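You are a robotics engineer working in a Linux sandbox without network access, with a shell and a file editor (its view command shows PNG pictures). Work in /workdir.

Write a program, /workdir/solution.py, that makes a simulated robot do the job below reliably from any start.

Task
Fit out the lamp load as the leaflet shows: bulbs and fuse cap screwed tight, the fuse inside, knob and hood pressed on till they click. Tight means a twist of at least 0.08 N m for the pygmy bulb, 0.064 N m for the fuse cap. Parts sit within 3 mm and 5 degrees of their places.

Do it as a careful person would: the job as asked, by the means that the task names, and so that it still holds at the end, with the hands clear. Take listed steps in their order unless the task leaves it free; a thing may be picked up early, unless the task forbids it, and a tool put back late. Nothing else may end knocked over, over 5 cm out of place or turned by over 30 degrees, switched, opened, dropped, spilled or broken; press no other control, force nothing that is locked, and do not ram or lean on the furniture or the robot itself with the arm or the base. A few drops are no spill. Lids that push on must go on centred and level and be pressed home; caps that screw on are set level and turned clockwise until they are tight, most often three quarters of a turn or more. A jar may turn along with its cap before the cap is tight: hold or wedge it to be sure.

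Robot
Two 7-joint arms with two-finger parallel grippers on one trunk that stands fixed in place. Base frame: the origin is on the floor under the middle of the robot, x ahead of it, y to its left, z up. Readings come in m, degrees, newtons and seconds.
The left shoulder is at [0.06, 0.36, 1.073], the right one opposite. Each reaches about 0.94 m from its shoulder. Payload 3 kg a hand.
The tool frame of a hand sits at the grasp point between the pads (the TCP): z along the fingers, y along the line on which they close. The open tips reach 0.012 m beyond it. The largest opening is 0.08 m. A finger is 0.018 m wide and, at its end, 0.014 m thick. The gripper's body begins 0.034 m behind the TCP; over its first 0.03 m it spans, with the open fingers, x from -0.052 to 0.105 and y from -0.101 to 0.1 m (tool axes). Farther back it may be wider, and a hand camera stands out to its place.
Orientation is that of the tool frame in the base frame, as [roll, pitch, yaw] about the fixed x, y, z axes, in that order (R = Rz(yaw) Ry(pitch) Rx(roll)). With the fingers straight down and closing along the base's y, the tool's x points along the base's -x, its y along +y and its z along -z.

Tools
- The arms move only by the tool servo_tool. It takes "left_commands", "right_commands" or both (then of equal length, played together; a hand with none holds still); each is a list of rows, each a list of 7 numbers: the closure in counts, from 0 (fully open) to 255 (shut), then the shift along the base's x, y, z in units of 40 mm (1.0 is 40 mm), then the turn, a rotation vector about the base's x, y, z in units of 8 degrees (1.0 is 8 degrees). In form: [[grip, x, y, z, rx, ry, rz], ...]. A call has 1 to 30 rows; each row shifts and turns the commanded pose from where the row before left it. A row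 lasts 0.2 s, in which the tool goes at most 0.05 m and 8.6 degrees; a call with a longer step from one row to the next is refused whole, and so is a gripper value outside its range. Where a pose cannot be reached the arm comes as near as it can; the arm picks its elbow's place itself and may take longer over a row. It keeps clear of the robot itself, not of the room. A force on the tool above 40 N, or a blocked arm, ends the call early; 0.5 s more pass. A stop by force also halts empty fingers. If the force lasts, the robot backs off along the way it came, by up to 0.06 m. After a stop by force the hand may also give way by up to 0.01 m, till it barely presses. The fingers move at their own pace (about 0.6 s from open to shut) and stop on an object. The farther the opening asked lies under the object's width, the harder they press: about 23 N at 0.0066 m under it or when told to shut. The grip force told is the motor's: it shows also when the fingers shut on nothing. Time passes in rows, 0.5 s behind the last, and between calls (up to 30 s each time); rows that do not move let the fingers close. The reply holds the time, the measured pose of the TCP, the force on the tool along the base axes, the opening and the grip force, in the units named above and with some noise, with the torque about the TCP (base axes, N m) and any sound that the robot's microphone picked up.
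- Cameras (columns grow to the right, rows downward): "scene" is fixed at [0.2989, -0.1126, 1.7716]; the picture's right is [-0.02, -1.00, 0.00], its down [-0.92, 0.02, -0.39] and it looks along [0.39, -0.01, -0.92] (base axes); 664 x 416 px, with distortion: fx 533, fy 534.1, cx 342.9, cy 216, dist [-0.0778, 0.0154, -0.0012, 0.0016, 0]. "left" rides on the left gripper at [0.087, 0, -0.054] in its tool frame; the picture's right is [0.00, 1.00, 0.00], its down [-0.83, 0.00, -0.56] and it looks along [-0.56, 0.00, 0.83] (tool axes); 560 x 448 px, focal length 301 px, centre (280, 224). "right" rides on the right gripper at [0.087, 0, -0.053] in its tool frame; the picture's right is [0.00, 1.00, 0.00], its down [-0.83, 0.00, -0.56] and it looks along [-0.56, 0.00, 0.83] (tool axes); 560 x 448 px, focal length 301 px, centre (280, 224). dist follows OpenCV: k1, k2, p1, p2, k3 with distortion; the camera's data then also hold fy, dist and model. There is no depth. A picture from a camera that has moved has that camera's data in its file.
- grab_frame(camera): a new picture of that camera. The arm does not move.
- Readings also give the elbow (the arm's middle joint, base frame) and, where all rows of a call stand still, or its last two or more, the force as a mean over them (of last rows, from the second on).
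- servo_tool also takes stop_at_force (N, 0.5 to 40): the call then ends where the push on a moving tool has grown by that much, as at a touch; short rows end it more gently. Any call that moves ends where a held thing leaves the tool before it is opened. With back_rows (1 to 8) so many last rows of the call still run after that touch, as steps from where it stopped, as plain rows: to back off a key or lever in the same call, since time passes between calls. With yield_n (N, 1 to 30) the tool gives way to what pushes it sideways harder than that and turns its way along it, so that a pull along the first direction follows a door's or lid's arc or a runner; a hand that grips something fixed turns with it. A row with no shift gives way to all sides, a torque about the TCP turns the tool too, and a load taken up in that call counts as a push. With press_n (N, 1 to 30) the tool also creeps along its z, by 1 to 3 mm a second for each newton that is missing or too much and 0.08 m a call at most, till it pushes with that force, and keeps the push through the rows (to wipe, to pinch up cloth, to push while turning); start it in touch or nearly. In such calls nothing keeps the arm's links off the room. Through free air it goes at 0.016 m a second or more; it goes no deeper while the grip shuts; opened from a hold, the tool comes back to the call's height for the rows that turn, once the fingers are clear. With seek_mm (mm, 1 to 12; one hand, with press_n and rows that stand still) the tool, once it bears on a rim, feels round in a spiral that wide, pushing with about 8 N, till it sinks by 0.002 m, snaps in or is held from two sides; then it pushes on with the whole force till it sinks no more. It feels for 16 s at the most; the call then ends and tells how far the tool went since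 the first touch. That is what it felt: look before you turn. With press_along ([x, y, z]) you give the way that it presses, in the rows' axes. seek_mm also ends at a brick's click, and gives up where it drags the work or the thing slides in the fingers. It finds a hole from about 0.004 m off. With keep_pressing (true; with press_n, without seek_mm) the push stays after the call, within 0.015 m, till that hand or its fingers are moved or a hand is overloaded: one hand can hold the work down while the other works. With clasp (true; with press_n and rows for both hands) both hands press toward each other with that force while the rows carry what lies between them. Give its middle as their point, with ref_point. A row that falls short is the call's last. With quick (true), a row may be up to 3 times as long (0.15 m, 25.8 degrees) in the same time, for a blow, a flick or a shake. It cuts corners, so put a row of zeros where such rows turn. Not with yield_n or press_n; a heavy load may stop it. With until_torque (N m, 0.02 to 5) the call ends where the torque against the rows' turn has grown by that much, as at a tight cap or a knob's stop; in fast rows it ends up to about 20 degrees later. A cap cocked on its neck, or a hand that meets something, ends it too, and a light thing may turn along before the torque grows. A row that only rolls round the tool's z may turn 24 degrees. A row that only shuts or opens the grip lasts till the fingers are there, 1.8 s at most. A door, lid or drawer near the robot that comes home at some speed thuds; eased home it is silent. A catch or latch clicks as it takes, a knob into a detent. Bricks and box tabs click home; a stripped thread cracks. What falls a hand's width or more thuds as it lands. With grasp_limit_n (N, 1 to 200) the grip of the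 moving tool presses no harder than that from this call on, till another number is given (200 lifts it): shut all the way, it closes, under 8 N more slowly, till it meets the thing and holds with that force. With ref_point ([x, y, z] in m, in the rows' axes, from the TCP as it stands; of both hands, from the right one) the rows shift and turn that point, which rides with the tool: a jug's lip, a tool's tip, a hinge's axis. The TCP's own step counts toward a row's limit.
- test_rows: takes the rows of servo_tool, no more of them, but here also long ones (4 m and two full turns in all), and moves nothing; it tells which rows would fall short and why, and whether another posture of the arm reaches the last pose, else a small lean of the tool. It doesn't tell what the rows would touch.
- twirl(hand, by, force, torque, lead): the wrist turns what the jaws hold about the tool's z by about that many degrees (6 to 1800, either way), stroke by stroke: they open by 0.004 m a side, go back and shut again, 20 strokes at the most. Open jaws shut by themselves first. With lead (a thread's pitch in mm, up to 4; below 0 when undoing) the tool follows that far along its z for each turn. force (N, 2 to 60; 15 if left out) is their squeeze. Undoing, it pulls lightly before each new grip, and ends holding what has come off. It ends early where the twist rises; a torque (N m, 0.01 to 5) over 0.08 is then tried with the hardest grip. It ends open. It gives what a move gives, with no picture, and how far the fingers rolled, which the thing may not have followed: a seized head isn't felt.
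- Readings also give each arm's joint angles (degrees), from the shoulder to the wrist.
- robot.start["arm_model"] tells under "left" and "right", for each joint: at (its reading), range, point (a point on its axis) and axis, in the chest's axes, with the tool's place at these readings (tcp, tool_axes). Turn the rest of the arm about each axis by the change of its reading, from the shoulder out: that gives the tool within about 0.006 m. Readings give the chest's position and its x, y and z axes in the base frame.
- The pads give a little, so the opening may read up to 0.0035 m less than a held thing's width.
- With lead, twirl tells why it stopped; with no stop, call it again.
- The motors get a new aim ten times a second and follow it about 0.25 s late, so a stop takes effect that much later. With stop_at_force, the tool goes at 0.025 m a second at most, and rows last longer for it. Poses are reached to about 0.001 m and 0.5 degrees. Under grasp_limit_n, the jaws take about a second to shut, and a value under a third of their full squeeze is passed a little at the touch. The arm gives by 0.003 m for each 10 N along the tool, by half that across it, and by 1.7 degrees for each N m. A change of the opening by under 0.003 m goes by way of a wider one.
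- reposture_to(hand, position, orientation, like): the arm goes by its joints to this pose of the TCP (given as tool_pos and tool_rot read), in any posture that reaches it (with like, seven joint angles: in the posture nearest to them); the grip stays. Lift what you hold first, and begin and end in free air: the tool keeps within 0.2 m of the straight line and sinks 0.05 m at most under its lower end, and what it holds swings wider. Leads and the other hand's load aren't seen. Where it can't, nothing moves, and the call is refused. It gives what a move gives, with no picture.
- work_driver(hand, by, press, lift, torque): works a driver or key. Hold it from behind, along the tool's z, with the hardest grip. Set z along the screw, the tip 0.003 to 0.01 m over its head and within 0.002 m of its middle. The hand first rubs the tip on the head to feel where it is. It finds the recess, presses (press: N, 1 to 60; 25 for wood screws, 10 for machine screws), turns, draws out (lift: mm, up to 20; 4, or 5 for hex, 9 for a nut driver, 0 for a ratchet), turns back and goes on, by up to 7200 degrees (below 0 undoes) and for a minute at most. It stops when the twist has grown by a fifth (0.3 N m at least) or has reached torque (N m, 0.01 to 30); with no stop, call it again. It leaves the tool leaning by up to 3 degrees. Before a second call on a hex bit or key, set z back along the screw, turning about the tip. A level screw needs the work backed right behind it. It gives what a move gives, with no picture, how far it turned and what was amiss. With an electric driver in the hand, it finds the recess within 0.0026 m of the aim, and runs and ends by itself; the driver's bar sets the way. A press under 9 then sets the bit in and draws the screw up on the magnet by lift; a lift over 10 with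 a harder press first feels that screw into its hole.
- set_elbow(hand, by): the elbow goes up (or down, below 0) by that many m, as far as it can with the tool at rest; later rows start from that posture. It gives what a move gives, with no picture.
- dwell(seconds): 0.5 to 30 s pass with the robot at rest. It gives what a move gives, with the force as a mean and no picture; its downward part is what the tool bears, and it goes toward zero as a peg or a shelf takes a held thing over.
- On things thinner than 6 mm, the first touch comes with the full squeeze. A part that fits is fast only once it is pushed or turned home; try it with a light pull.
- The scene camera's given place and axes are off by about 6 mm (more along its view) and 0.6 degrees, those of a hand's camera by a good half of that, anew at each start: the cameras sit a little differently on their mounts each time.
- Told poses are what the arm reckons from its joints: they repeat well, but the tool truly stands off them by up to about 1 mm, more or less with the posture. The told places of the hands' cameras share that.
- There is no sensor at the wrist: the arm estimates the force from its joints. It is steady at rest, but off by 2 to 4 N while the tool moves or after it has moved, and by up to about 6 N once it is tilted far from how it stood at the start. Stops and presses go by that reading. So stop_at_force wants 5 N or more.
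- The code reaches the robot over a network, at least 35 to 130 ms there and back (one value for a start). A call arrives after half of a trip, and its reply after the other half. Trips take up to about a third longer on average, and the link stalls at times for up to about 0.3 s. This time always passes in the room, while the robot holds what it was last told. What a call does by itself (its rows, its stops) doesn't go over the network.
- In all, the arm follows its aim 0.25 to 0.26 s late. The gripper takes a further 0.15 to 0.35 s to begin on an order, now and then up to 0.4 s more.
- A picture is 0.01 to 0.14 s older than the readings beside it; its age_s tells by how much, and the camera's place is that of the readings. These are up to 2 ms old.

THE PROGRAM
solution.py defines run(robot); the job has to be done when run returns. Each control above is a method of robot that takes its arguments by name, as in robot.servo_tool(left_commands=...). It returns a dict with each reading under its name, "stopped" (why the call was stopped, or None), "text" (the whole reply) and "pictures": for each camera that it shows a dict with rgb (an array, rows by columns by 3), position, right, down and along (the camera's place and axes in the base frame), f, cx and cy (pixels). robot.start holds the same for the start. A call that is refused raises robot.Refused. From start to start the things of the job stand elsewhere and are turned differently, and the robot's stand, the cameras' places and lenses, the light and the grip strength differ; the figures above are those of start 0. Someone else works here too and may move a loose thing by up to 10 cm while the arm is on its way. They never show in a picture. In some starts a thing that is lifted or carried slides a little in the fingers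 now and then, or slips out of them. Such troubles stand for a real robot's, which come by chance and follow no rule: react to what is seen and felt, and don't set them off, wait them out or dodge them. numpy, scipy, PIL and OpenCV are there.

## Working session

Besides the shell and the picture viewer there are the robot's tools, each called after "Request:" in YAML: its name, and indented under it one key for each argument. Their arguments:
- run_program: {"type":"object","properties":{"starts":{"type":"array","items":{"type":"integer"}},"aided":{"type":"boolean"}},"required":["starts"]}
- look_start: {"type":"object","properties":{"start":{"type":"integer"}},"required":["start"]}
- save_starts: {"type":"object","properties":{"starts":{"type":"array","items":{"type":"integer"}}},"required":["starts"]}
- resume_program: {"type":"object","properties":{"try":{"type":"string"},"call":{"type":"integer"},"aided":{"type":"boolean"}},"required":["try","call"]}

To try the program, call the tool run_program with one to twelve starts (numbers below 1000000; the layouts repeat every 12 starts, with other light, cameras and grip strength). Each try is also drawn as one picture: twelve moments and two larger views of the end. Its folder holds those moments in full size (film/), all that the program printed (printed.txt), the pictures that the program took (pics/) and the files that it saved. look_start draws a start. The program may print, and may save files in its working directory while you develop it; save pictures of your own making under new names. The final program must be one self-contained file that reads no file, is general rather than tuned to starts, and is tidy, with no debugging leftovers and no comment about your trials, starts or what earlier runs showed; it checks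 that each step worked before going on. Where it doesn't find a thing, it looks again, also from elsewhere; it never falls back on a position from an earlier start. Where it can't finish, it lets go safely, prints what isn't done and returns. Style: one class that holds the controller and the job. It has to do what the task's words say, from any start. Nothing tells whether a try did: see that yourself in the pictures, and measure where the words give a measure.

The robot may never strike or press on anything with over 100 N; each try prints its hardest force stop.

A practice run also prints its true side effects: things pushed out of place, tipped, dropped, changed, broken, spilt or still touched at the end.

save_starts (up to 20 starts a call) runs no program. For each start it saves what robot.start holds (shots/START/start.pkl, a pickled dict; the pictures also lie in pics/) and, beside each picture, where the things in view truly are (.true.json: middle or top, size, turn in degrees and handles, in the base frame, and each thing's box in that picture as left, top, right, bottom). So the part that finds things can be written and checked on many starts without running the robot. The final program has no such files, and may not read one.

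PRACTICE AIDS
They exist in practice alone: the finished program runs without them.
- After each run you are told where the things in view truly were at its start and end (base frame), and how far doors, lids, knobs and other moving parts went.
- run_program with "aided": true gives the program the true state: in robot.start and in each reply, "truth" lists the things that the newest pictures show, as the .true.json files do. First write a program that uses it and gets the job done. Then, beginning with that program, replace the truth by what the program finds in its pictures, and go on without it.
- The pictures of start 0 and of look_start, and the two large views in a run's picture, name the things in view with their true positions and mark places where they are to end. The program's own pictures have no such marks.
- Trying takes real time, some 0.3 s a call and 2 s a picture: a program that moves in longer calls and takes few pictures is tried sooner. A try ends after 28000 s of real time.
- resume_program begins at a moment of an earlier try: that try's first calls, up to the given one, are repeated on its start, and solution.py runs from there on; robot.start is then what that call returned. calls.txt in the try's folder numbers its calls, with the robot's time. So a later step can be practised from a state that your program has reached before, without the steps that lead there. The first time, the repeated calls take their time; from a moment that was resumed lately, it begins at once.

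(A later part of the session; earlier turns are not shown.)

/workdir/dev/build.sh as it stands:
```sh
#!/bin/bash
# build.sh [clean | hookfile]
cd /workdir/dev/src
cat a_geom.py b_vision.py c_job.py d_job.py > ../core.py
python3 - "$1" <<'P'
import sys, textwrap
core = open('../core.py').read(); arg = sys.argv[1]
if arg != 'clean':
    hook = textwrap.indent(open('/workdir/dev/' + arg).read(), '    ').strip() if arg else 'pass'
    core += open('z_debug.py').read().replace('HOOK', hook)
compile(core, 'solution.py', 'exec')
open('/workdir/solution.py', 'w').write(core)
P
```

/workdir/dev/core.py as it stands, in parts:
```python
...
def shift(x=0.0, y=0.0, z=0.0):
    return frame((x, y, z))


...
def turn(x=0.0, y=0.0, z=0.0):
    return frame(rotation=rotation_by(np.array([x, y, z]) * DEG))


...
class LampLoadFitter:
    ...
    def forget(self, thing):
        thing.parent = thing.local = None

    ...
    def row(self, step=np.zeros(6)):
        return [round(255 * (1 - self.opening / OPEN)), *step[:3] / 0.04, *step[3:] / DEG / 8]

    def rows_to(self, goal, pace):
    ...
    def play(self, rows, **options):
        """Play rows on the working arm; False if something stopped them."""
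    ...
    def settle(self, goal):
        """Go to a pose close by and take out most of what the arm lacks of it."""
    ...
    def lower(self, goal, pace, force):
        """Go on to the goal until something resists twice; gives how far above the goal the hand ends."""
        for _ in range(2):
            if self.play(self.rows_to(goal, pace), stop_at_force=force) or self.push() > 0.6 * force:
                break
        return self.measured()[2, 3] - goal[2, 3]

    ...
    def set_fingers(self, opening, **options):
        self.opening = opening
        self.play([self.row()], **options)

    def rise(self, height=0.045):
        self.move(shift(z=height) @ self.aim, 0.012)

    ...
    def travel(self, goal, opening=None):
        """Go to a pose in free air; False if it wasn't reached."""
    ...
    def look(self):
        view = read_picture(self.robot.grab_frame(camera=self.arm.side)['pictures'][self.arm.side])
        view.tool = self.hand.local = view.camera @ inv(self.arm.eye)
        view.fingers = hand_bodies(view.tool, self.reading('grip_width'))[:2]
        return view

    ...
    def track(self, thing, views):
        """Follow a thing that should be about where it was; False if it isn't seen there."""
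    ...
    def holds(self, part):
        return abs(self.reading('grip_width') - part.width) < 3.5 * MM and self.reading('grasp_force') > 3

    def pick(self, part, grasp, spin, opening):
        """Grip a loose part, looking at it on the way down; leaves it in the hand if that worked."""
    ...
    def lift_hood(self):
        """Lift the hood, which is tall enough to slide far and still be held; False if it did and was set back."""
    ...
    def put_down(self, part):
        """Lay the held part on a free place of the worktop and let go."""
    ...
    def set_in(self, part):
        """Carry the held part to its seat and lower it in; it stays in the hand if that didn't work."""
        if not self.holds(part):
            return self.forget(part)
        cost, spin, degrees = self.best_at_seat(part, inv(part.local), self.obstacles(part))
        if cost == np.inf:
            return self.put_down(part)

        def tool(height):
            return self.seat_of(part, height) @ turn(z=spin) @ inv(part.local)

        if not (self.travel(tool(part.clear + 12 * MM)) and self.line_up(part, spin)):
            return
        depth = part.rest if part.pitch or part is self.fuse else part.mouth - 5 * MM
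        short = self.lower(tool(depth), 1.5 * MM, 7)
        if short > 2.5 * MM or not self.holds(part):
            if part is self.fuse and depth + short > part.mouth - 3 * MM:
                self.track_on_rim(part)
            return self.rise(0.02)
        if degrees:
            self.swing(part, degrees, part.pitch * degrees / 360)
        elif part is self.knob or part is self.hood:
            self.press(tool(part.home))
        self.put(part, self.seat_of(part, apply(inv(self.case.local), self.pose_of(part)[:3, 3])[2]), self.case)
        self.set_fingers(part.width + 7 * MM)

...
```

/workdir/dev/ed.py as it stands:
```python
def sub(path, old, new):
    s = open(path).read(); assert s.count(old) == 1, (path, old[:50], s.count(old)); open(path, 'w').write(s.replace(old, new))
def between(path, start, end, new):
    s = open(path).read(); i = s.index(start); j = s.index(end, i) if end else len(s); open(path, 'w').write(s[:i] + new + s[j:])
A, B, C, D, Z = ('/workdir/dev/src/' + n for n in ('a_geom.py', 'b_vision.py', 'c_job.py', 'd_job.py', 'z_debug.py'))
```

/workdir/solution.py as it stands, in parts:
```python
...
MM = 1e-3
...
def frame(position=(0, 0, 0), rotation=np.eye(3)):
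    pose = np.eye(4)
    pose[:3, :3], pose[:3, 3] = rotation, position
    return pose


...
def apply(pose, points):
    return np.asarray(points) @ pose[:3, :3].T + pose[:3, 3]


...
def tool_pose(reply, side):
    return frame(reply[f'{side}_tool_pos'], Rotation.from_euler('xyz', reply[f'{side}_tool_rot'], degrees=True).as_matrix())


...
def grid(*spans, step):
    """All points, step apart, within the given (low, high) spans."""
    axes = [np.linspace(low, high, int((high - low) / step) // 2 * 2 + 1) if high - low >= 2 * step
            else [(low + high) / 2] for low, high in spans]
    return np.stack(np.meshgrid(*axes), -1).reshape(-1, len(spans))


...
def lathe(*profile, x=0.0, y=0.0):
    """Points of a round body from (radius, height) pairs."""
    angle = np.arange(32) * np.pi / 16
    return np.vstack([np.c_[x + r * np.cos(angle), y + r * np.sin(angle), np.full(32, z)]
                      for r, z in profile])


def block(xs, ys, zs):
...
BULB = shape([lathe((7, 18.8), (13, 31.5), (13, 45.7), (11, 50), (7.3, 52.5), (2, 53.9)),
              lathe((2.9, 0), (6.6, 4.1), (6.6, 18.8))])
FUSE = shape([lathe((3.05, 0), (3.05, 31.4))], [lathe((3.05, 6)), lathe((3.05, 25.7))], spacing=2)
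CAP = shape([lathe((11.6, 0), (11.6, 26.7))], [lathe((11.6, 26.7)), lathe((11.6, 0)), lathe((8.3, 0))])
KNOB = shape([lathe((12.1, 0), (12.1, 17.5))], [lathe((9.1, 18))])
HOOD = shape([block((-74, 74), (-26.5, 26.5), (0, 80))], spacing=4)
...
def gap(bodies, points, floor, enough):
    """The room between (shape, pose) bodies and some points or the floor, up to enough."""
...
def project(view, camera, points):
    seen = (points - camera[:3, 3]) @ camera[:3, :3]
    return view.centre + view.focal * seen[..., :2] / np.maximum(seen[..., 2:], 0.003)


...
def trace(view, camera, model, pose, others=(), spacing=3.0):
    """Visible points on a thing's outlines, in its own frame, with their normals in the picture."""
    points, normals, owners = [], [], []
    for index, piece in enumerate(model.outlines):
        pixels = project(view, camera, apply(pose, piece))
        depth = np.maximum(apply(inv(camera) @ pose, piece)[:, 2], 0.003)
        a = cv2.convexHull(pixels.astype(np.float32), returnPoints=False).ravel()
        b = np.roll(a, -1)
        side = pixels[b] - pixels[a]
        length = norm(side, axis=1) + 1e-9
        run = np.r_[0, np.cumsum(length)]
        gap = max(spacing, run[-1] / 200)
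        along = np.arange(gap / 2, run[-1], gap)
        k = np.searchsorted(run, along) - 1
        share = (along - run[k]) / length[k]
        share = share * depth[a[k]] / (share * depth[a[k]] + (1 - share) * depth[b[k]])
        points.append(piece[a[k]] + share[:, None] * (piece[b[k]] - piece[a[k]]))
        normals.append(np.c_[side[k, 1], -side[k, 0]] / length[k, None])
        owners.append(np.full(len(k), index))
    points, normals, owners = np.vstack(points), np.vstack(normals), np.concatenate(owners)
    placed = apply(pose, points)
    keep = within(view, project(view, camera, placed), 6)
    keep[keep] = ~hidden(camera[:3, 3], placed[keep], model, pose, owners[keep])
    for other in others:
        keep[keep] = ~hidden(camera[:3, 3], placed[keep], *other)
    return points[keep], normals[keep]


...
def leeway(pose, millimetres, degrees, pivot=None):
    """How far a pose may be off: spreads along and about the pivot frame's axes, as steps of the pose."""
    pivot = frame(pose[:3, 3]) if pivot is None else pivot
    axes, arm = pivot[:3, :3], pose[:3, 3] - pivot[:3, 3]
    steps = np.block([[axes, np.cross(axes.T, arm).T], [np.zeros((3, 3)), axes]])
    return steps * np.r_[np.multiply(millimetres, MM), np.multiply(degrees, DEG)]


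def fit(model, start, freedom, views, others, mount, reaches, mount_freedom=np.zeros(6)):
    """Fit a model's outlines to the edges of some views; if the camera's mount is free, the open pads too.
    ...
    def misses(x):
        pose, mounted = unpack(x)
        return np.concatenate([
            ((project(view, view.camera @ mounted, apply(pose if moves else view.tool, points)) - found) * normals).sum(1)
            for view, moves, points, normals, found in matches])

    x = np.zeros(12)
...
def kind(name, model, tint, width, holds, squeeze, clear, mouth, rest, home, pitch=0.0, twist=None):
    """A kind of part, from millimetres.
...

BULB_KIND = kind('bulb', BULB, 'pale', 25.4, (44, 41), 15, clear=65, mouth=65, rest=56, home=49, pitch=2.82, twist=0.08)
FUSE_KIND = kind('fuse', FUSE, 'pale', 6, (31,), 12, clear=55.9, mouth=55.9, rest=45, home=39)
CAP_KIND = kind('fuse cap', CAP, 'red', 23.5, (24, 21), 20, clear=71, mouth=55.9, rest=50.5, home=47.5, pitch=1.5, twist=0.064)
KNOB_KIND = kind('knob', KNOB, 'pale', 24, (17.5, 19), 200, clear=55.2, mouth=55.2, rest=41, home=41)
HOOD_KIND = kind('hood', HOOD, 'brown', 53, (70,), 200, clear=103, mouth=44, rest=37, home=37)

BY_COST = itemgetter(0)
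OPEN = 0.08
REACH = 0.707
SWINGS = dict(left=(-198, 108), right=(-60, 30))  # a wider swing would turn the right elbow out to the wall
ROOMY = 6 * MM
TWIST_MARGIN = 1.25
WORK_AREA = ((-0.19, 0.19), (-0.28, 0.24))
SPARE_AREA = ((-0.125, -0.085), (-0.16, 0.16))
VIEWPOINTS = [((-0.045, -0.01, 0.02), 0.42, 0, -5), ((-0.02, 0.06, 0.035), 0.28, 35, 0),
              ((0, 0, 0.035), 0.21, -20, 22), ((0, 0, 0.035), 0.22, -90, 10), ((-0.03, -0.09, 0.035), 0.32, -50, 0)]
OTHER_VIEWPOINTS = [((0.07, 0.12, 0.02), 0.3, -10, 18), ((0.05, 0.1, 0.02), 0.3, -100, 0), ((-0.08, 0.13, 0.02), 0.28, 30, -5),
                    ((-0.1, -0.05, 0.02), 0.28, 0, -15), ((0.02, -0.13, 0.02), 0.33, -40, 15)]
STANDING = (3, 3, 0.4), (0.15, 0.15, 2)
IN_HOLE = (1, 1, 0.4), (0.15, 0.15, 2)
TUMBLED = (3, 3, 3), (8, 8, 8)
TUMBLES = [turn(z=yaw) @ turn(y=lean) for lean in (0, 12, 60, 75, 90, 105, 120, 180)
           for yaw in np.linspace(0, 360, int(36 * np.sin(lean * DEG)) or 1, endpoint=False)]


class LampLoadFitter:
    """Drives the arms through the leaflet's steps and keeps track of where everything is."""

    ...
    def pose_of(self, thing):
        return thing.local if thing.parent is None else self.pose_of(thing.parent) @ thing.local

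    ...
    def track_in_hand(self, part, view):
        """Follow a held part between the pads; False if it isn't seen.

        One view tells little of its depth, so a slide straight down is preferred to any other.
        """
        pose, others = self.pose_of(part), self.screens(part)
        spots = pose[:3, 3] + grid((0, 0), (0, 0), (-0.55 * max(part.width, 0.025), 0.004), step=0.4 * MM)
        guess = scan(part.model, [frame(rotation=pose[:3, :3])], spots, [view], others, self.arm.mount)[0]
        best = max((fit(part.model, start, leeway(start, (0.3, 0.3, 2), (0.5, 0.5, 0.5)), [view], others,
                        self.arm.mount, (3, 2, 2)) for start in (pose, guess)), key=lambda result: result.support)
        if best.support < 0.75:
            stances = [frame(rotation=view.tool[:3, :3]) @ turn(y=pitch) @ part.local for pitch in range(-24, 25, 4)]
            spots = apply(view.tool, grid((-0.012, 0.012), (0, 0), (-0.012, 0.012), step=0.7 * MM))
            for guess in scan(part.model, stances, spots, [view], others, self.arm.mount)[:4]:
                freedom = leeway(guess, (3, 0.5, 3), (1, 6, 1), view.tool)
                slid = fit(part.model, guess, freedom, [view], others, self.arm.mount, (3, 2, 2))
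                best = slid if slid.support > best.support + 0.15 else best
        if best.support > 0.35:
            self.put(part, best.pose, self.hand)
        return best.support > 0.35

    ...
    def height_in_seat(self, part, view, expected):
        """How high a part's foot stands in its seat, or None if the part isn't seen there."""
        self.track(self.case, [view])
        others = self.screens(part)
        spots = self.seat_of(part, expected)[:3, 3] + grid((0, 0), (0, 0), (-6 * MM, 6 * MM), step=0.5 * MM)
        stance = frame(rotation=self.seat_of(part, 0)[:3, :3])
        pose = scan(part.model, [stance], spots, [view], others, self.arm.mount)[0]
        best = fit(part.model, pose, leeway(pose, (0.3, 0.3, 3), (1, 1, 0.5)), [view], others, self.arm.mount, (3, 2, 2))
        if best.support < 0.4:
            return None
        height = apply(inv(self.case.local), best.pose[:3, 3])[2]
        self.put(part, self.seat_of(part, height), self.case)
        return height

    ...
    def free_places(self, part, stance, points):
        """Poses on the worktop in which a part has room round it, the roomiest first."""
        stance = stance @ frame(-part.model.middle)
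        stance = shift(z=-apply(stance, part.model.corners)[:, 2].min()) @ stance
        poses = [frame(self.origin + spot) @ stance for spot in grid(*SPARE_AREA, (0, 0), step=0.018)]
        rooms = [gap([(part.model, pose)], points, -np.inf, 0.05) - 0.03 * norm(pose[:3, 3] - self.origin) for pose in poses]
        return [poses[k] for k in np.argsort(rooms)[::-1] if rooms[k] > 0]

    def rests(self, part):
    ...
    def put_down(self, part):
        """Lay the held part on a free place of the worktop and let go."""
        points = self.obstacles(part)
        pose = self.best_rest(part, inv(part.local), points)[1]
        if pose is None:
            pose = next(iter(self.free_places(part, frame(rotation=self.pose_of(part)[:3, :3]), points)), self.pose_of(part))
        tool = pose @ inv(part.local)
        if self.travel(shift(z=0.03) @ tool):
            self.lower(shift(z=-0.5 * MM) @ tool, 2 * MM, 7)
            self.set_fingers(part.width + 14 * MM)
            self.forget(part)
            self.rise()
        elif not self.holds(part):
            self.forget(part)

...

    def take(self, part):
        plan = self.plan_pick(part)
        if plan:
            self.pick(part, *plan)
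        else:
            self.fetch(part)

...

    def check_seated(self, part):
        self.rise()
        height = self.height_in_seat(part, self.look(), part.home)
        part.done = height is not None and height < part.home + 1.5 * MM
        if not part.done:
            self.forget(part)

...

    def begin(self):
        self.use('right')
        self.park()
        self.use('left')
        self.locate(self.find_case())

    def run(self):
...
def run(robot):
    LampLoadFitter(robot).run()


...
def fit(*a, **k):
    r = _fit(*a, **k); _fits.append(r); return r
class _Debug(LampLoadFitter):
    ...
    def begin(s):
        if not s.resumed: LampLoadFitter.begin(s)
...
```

```bash
cd /workdir/dev; python3 - <<'P'
import sys; sys.path.insert(0,'/workdir/dev')
from ed import *
sub(A, '''    return frame(reply[f'{side}_tool_pos'], Rotation.from_euler('xyz', reply[f'{side}_tool_rot'], degrees=True).as_matrix())
''', '''    rotation = Rotation.from_euler('xyz', reply[f'{side}_tool_rot'], degrees=True)
    return frame(reply[f'{side}_tool_pos'], rotation.as_matrix())
''')
sub(B, '''        return np.concatenate([
            ((project(view, view.camera @ mounted, apply(pose if moves else view.tool, points)) - found) * normals).sum(1)
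            for view, moves, points, normals, found in matches])
''', '''        return np.vstack([
            (project(view, view.camera @ mounted, apply(pose if moves else view.tool, points)) - found) * normals
            for view, moves, points, normals, found in matches]).sum(1)
''')
sub(B, '''        gap = max(spacing, run[-1] / 200)
        along = np.arange(gap / 2, run[-1], gap)
''', '''        stride = max(spacing, run[-1] / 200)
        along = np.arange(stride / 2, run[-1], stride)
''')
sub(C, '''BULB_KIND = kind('bulb', BULB, 'pale', 25.4, (44, 41), 15, clear=65, mouth=65, rest=56, home=49, pitch=2.82, twist=0.08)
FUSE_KIND = kind('fuse', FUSE, 'pale', 6, (31,), 12, clear=55.9, mouth=55.9, rest=45, home=39)
CAP_KIND = kind('fuse cap', CAP, 'red', 23.5, (24, 21), 20, clear=71, mouth=55.9, rest=50.5, home=47.5, pitch=1.5, twist=0.064)
KNOB_KIND = kind('knob', KNOB, 'pale', 24, (17.5, 19), 200, clear=55.2, mouth=55.2, rest=41, home=41)
HOOD_KIND = kind('hood', HOOD, 'brown', 53, (70,), 200, clear=103, mouth=44, rest=37, home=37)
''', '''FULL_SQUEEZE = 200
BULB_KIND = kind('bulb', BULB, 'pale', width=25.4, holds=(44, 41), squeeze=15,
                 clear=65, mouth=65, rest=56, home=49, pitch=2.82, twist=0.08)
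FUSE_KIND = kind('fuse', FUSE, 'pale', width=6, holds=(31,), squeeze=12,
                 clear=55.9, mouth=55.9, rest=45, home=39)
CAP_KIND = kind('fuse cap', CAP, 'red', width=23.5, holds=(24, 21), squeeze=20,
                clear=71, mouth=55.9, rest=50.5, home=47.5, pitch=1.5, twist=0.064)
KNOB_KIND = kind('knob', KNOB, 'pale', width=24, holds=(17.5, 19), squeeze=FULL_SQUEEZE,
                 clear=55.2, mouth=55.2, rest=41, home=41)
HOOD_KIND = kind('hood', HOOD, 'brown', width=53, holds=(70,), squeeze=FULL_SQUEEZE,
                 clear=103, mouth=44, rest=37, home=37)
''')
between(C, "OPEN = 0.08\n", "TUMBLES = ", '''OPEN = 0.08
REACH = 0.707  # from the shoulder to the wrist
SWINGS = dict(left=(-198, 108), right=(-60, 30))  # a wider swing would turn the right elbow out to the wall
ROOMY = 6 * MM
TWIST_MARGIN = 1.25

# Areas and viewpoints lie round the case, wherever that is found. A viewpoint is a target, a distance, yaw and lean.
WORK_AREA = ((-0.19, 0.19), (-0.28, 0.24))
SPARE_AREA = ((-0.125, -0.085), (-0.16, 0.16))
VIEWPOINTS = [((-0.045, -0.01, 0.02), 0.42, 0, -5), ((-0.02, 0.06, 0.035), 0.28, 35, 0),
              ((0, 0, 0.035), 0.21, -20, 22), ((0, 0, 0.035), 0.22, -90, 10), ((-0.03, -0.09, 0.035), 0.32, -50, 0)]
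OTHER_VIEWPOINTS = [((0.07, 0.12, 0.02), 0.3, -10, 18), ((0.05, 0.1, 0.02), 0.3, -100, 0),
                    ((-0.08, 0.13, 0.02), 0.28, 30, -5), ((-0.1, -0.05, 0.02), 0.28, 0, -15),
                    ((0.02, -0.13, 0.02), 0.33, -40, 15)]

# How far a fit may move a thing, in millimetres and degrees, and the stances to try for one that has tumbled.
STANDING = (3, 3, 0.4), (0.15, 0.15, 2)
IN_HOLE = (1, 1, 0.4), (0.15, 0.15, 2)
TUMBLED = (3, 3, 3), (8, 8, 8)
''')
sub(D, '''        spots = pose[:3, 3] + grid((0, 0), (0, 0), (-0.55 * max(part.width, 0.025), 0.004), step=0.4 * MM)
''', '''        spots = pose[:3, 3] + grid((0, 0), (0, 0), (-0.03 if part is self.hood else -0.014, 0.004), step=0.4 * MM)
''')
sub(D, '''        best = fit(part.model, pose, leeway(pose, (0.3, 0.3, 3), (1, 1, 0.5)), [view], others, self.arm.mount, (3, 2, 2))
''', '''        freedom = leeway(pose, (0.3, 0.3, 3), (1, 1, 0.5))
        best = fit(part.model, pose, freedom, [view], others, self.arm.mount, (3, 2, 2))
''')
sub(D, '''        rooms = [gap([(part.model, pose)], points, -np.inf, 0.05) - 0.03 * norm(pose[:3, 3] - self.origin) for pose in poses]
''', '''        rooms = [gap([(part.model, pose)], points, -np.inf, 0.05) - 0.03 * norm(pose[:3, 3] - self.origin)
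                 for pose in poses]
''')
sub(D, '''            pose = next(iter(self.free_places(part, frame(rotation=self.pose_of(part)[:3, :3]), points)), self.pose_of(part))
''', '''            here = self.pose_of(part)
            pose = next(iter(self.free_places(part, frame(rotation=here[:3, :3]), points)), here)
''')
sub(D, '''    def take(self, part):
''', '''    def take(self, part):
        """Pick a part up with the left hand, or else have it fetched."""
''')
sub(D, '''    def check_seated(self, part):
''', '''    def check_seated(self, part):
        """Draw back and see whether a part that was let go sits as deep as it should."""
''')
sub(D, '''    def begin(self):
''', '''    def begin(self):
        """Get the right arm out of the way and find everything."""
''')
P
./build.sh clean; awk 'length>120 {print FILENAME": "FNR": "length}' /workdir/solution.py; python3 -m pyflakes /workdir/solution.py 2>&1 | head; wc /workdir/solution.py; grep -n "#" /workdir/solution.py | grep -v "# ---"; sed -n '/def pick(self/,/def fetch/p;/def feels_tight/,/def press/p' /workdir/solution.py
```

```text
python3.13: No module named pyflakes
 1224  7351 62407 /workdir/solution.py
432:REACH = 0.707  # from the shoulder to the wrist
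433:SWINGS = dict(left=(-198, 108), right=(-60, 30))  # a wider swing would turn the right elbow out to the wall
437:# Areas and viewpoints lie round the case, wherever that is found. A viewpoint is a target, a distance, yaw and lean.
446:# How far a fit may move a thing, in millimetres and degrees, and the stances to try for one that has tumbled.
538:            step[:3] = step[:3].round(4)  # the arm takes its shifts in tenths of a millimetre
1064:            # The held hood fills the picture, and the case shows only faintly through it.
1117:        # A stop by torque swings the hand back a little, so a last stroke slips on unstopped.
1146:            # The torque reads coarsely. Slipping pads, which twist harder than asked, show in a part that stays put.
1149:            self.move(tool(np.clip(spin - 90, 0, degrees)))  # from the front, no neighbour hides the part
    def pick(self, part, grasp, spin, opening):
        """Grip a loose part, looking at it on the way down; leaves it in the hand if that worked."""
        def tool(lift=0.0):
            return shift(z=lift) @ self.pose_of(part) @ turn(z=spin) @ grasp

        if not self.travel(tool(0.045), opening):
            return self.mishaps.append(tool())
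        views = [self.look()]
        if self.track(part, views):
            self.play(self.rows_to(tool(0.032), 0.007))
            if self.lower(tool(), 0.005, 8) < 2 * MM:
                self.play([self.row()])
                views.append(self.look())
                if self.track(part, views[1:]) and self.track(part, views):
                    self.settle(tool())
                    self.set_fingers(0, grasp_limit_n=part.squeeze)
                    if self.holds(part):
                        held = inv(self.hand.local) @ self.pose_of(part) @ turn(z=spin)
                        part.parent, part.local = self.hand, shift(y=-held[1, 3]) @ held
                        if part is not self.hood or self.lift_hood():
                            return
                    self.set_fingers(opening)
            self.rise()
        self.mishaps.append(tool())
        self.forget(part)

    def lift_hood(self):
        """Lift the hood, which is tall enough to slide far and still be held; False if it did and was set back."""
        start, held = self.aim, self.hood.local
        self.move(self.raised_clear(start, self.hood.width, self.obstacles()), 0.015)
        if not self.holds(self.hood):
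            return False
        if self.track_in_hand(self.hood, self.look()) and is_near(held, self.hood.local, 6 * MM, 5):
            return True
        self.lower(start, 2 * MM, 7)
        return False

    def put_down(self, part):
        """Lay the held part on a free place of the worktop and let go."""
        points = self.obstacles(part)
        pose = self.best_rest(part, inv(part.local), points)[1]
        if pose is None:
            here = self.pose_of(part)
            pose = next(iter(self.free_places(part, frame(rotation=here[:3, :3]), points)), here)
        tool = pose @ inv(part.local)
        if self.travel(shift(z=0.03) @ tool):
            self.lower(shift(z=-0.5 * MM) @ tool, 2 * MM, 7)
            self.set_fingers(part.width + 14 * MM)
            self.forget(part)
            self.rise()
        elif not self.holds(part):
            self.forget(part)

    def fetch(self, part):
    def feels_tight(self, part, tool, degrees):
        """Whether a part that is down resists a further turn with more than the twist asked."""
        self.regrip(part, tool)
        resists = not self.swing(part, min(degrees, 40), until_torque=TWIST_MARGIN * part.twist)
        # A stop by torque swings the hand back a little, so a last stroke slips on unstopped.
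        self.regrip(part, tool)
        self.swing(part, min(degrees, 60))
        return resists

    def screw(self, part):
        """Screw a part in, stroke by stroke, till it is seen to be down and felt to be tight."""
        points = self.obstacles(part)
        grasp = min(self.grasps(part), key=lambda option: option[0] + self.best_stroke(part, option[1], points)[0])[1]
        cost, spin, degrees = self.best_stroke(part, grasp, points)
        if cost == np.inf:
            raise RuntimeError(f'there is no room to turn the {part.name}')
        height, opening, sink = part.local[2, 3], part.width + 7 * MM, part.pitch * degrees / 360

        def tool(by=0):
            return self.seat_of(part, height) @ turn(z=spin - by) @ grasp

        change = step_between(self.aim, tool(degrees))
        if norm(change[:3]) > 2 * MM or norm(change[3:5]) > 4 * DEG or abs(change[5]) > 9 * DEG:
            self.rise(0.03)
            if not (self.travel(shift(z=0.03) @ tool(), opening) and self.lower(tool(), 0.005, 8) < 2 * MM):
                self.rise()
                return self.forget(part)
        rounds_down = 0
        for _ in range(14):
            for _ in range(int(np.clip(np.ceil((height - part.home + 0.6 * MM) / sink), 1, 400 // degrees))):
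                self.regrip(part, tool())
                self.swing(part, degrees, np.clip(height - part.home, 0, sink))
                height = max(height - sink, part.home)
            # The torque reads coarsely. Slipping pads, which twist harder than asked, show in a part that stays put.
            tight = rounds_down > 0 and (self.feels_tight(part, tool(), degrees) or rounds_down > 3)
            self.set_fingers(opening)
            self.move(tool(np.clip(spin - 90, 0, degrees)))  # from the front, no neighbour hides the part
            height = self.height_in_seat(part, self.look(), height)
            rounds_down = rounds_down + 1 if height is not None and height < part.home + 1.2 * MM else 0
            part.done = tight and rounds_down > 0
            if part.done or height is None:
                break
        self.rise()
        if height is None:
            self.forget(part)
        elif not part.done:
            raise RuntimeError(f'the {part.name} does not screw tight')

    def press(self, goal):
```

```bash
cd /workdir/dev; python3 - <<'P'
import sys; sys.path.insert(0,'/workdir/dev')
from ed import *
between(D, "    def pick(self, part, grasp, spin, opening):", "    def lift_hood(self):", '''    def pick(self, part, grasp, spin, opening):
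        """Grip a loose part, looking at it on the way down; leaves it in the hand if that worked."""
        def tool(lift=0.0):
            return shift(z=lift) @ self.pose_of(part) @ turn(z=spin) @ grasp

        if not self.travel(tool(0.045), opening):
            self.mishaps.append(tool())
            return
        view = self.look()
        if self.track(part, [view]):
            if self.close_in(part, tool, view) and self.grip(part, spin):
                return
            self.set_fingers(opening)
            self.rise()
        self.mishaps.append(tool())
        self.forget(part)

    def close_in(self, part, tool, first_view):
        """Lower the open hand round a part and centre it by a second look; False if either fails."""
        self.play(self.rows_to(tool(0.032), 0.007))
        if self.lower(tool(), 0.005, 8) > 2 * MM:
            return False
        self.play([self.row()])
        view = self.look()
        if not (self.track(part, [view]) and self.track(part, [first_view, view])):
            return False
        self.settle(tool())
        return True

    def grip(self, part, spin):
        """Shut the fingers on a part, which centres it between them; False if it isn't held well."""
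        self.set_fingers(0, grasp_limit_n=part.squeeze)
        if not self.holds(part):
            return False
        held = inv(self.hand.local) @ self.pose_of(part) @ turn(z=spin)
        part.parent, part.local = self.hand, shift(y=-held[1, 3]) @ held
        return part is not self.hood or self.lift_hood()

''')
sub(D, '''        if not self.holds(part):
            return self.forget(part)
        cost, spin''', '''        if not self.holds(part):
            self.forget(part)
            return
        cost, spin''')
sub(D, '''            return self.put_down(part)
''', '''            self.put_down(part)
            return
''')
sub(D, '''            return self.rise(0.02)
''', '''            self.rise(0.02)
            return
''')
sub(D, '''                self.rise()
                return self.forget(part)
''', '''                self.rise()
                self.forget(part)
                return
''')
P
./build.sh; cp -r src old/src_v3c; python3 - <<'P'
import ast,re
s=open('/workdir/dev/core.py').read(); t=ast.parse(s)
names=[n.name for n in ast.walk(t) if isinstance(n,ast.FunctionDef)]+[x.id for n in t.body if isinstance(n,ast.Assign) for x in n.targets if isinstance(x,ast.Name)]+[(a.asname or a.name) for n in t.body if isinstance(n,(ast.Import,ast.ImportFrom)) for a in n.names]
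print([n for n in names if len(re.findall(r'\b'+n+r'\b',s))<2])
P
```

```text
['__init__']
```

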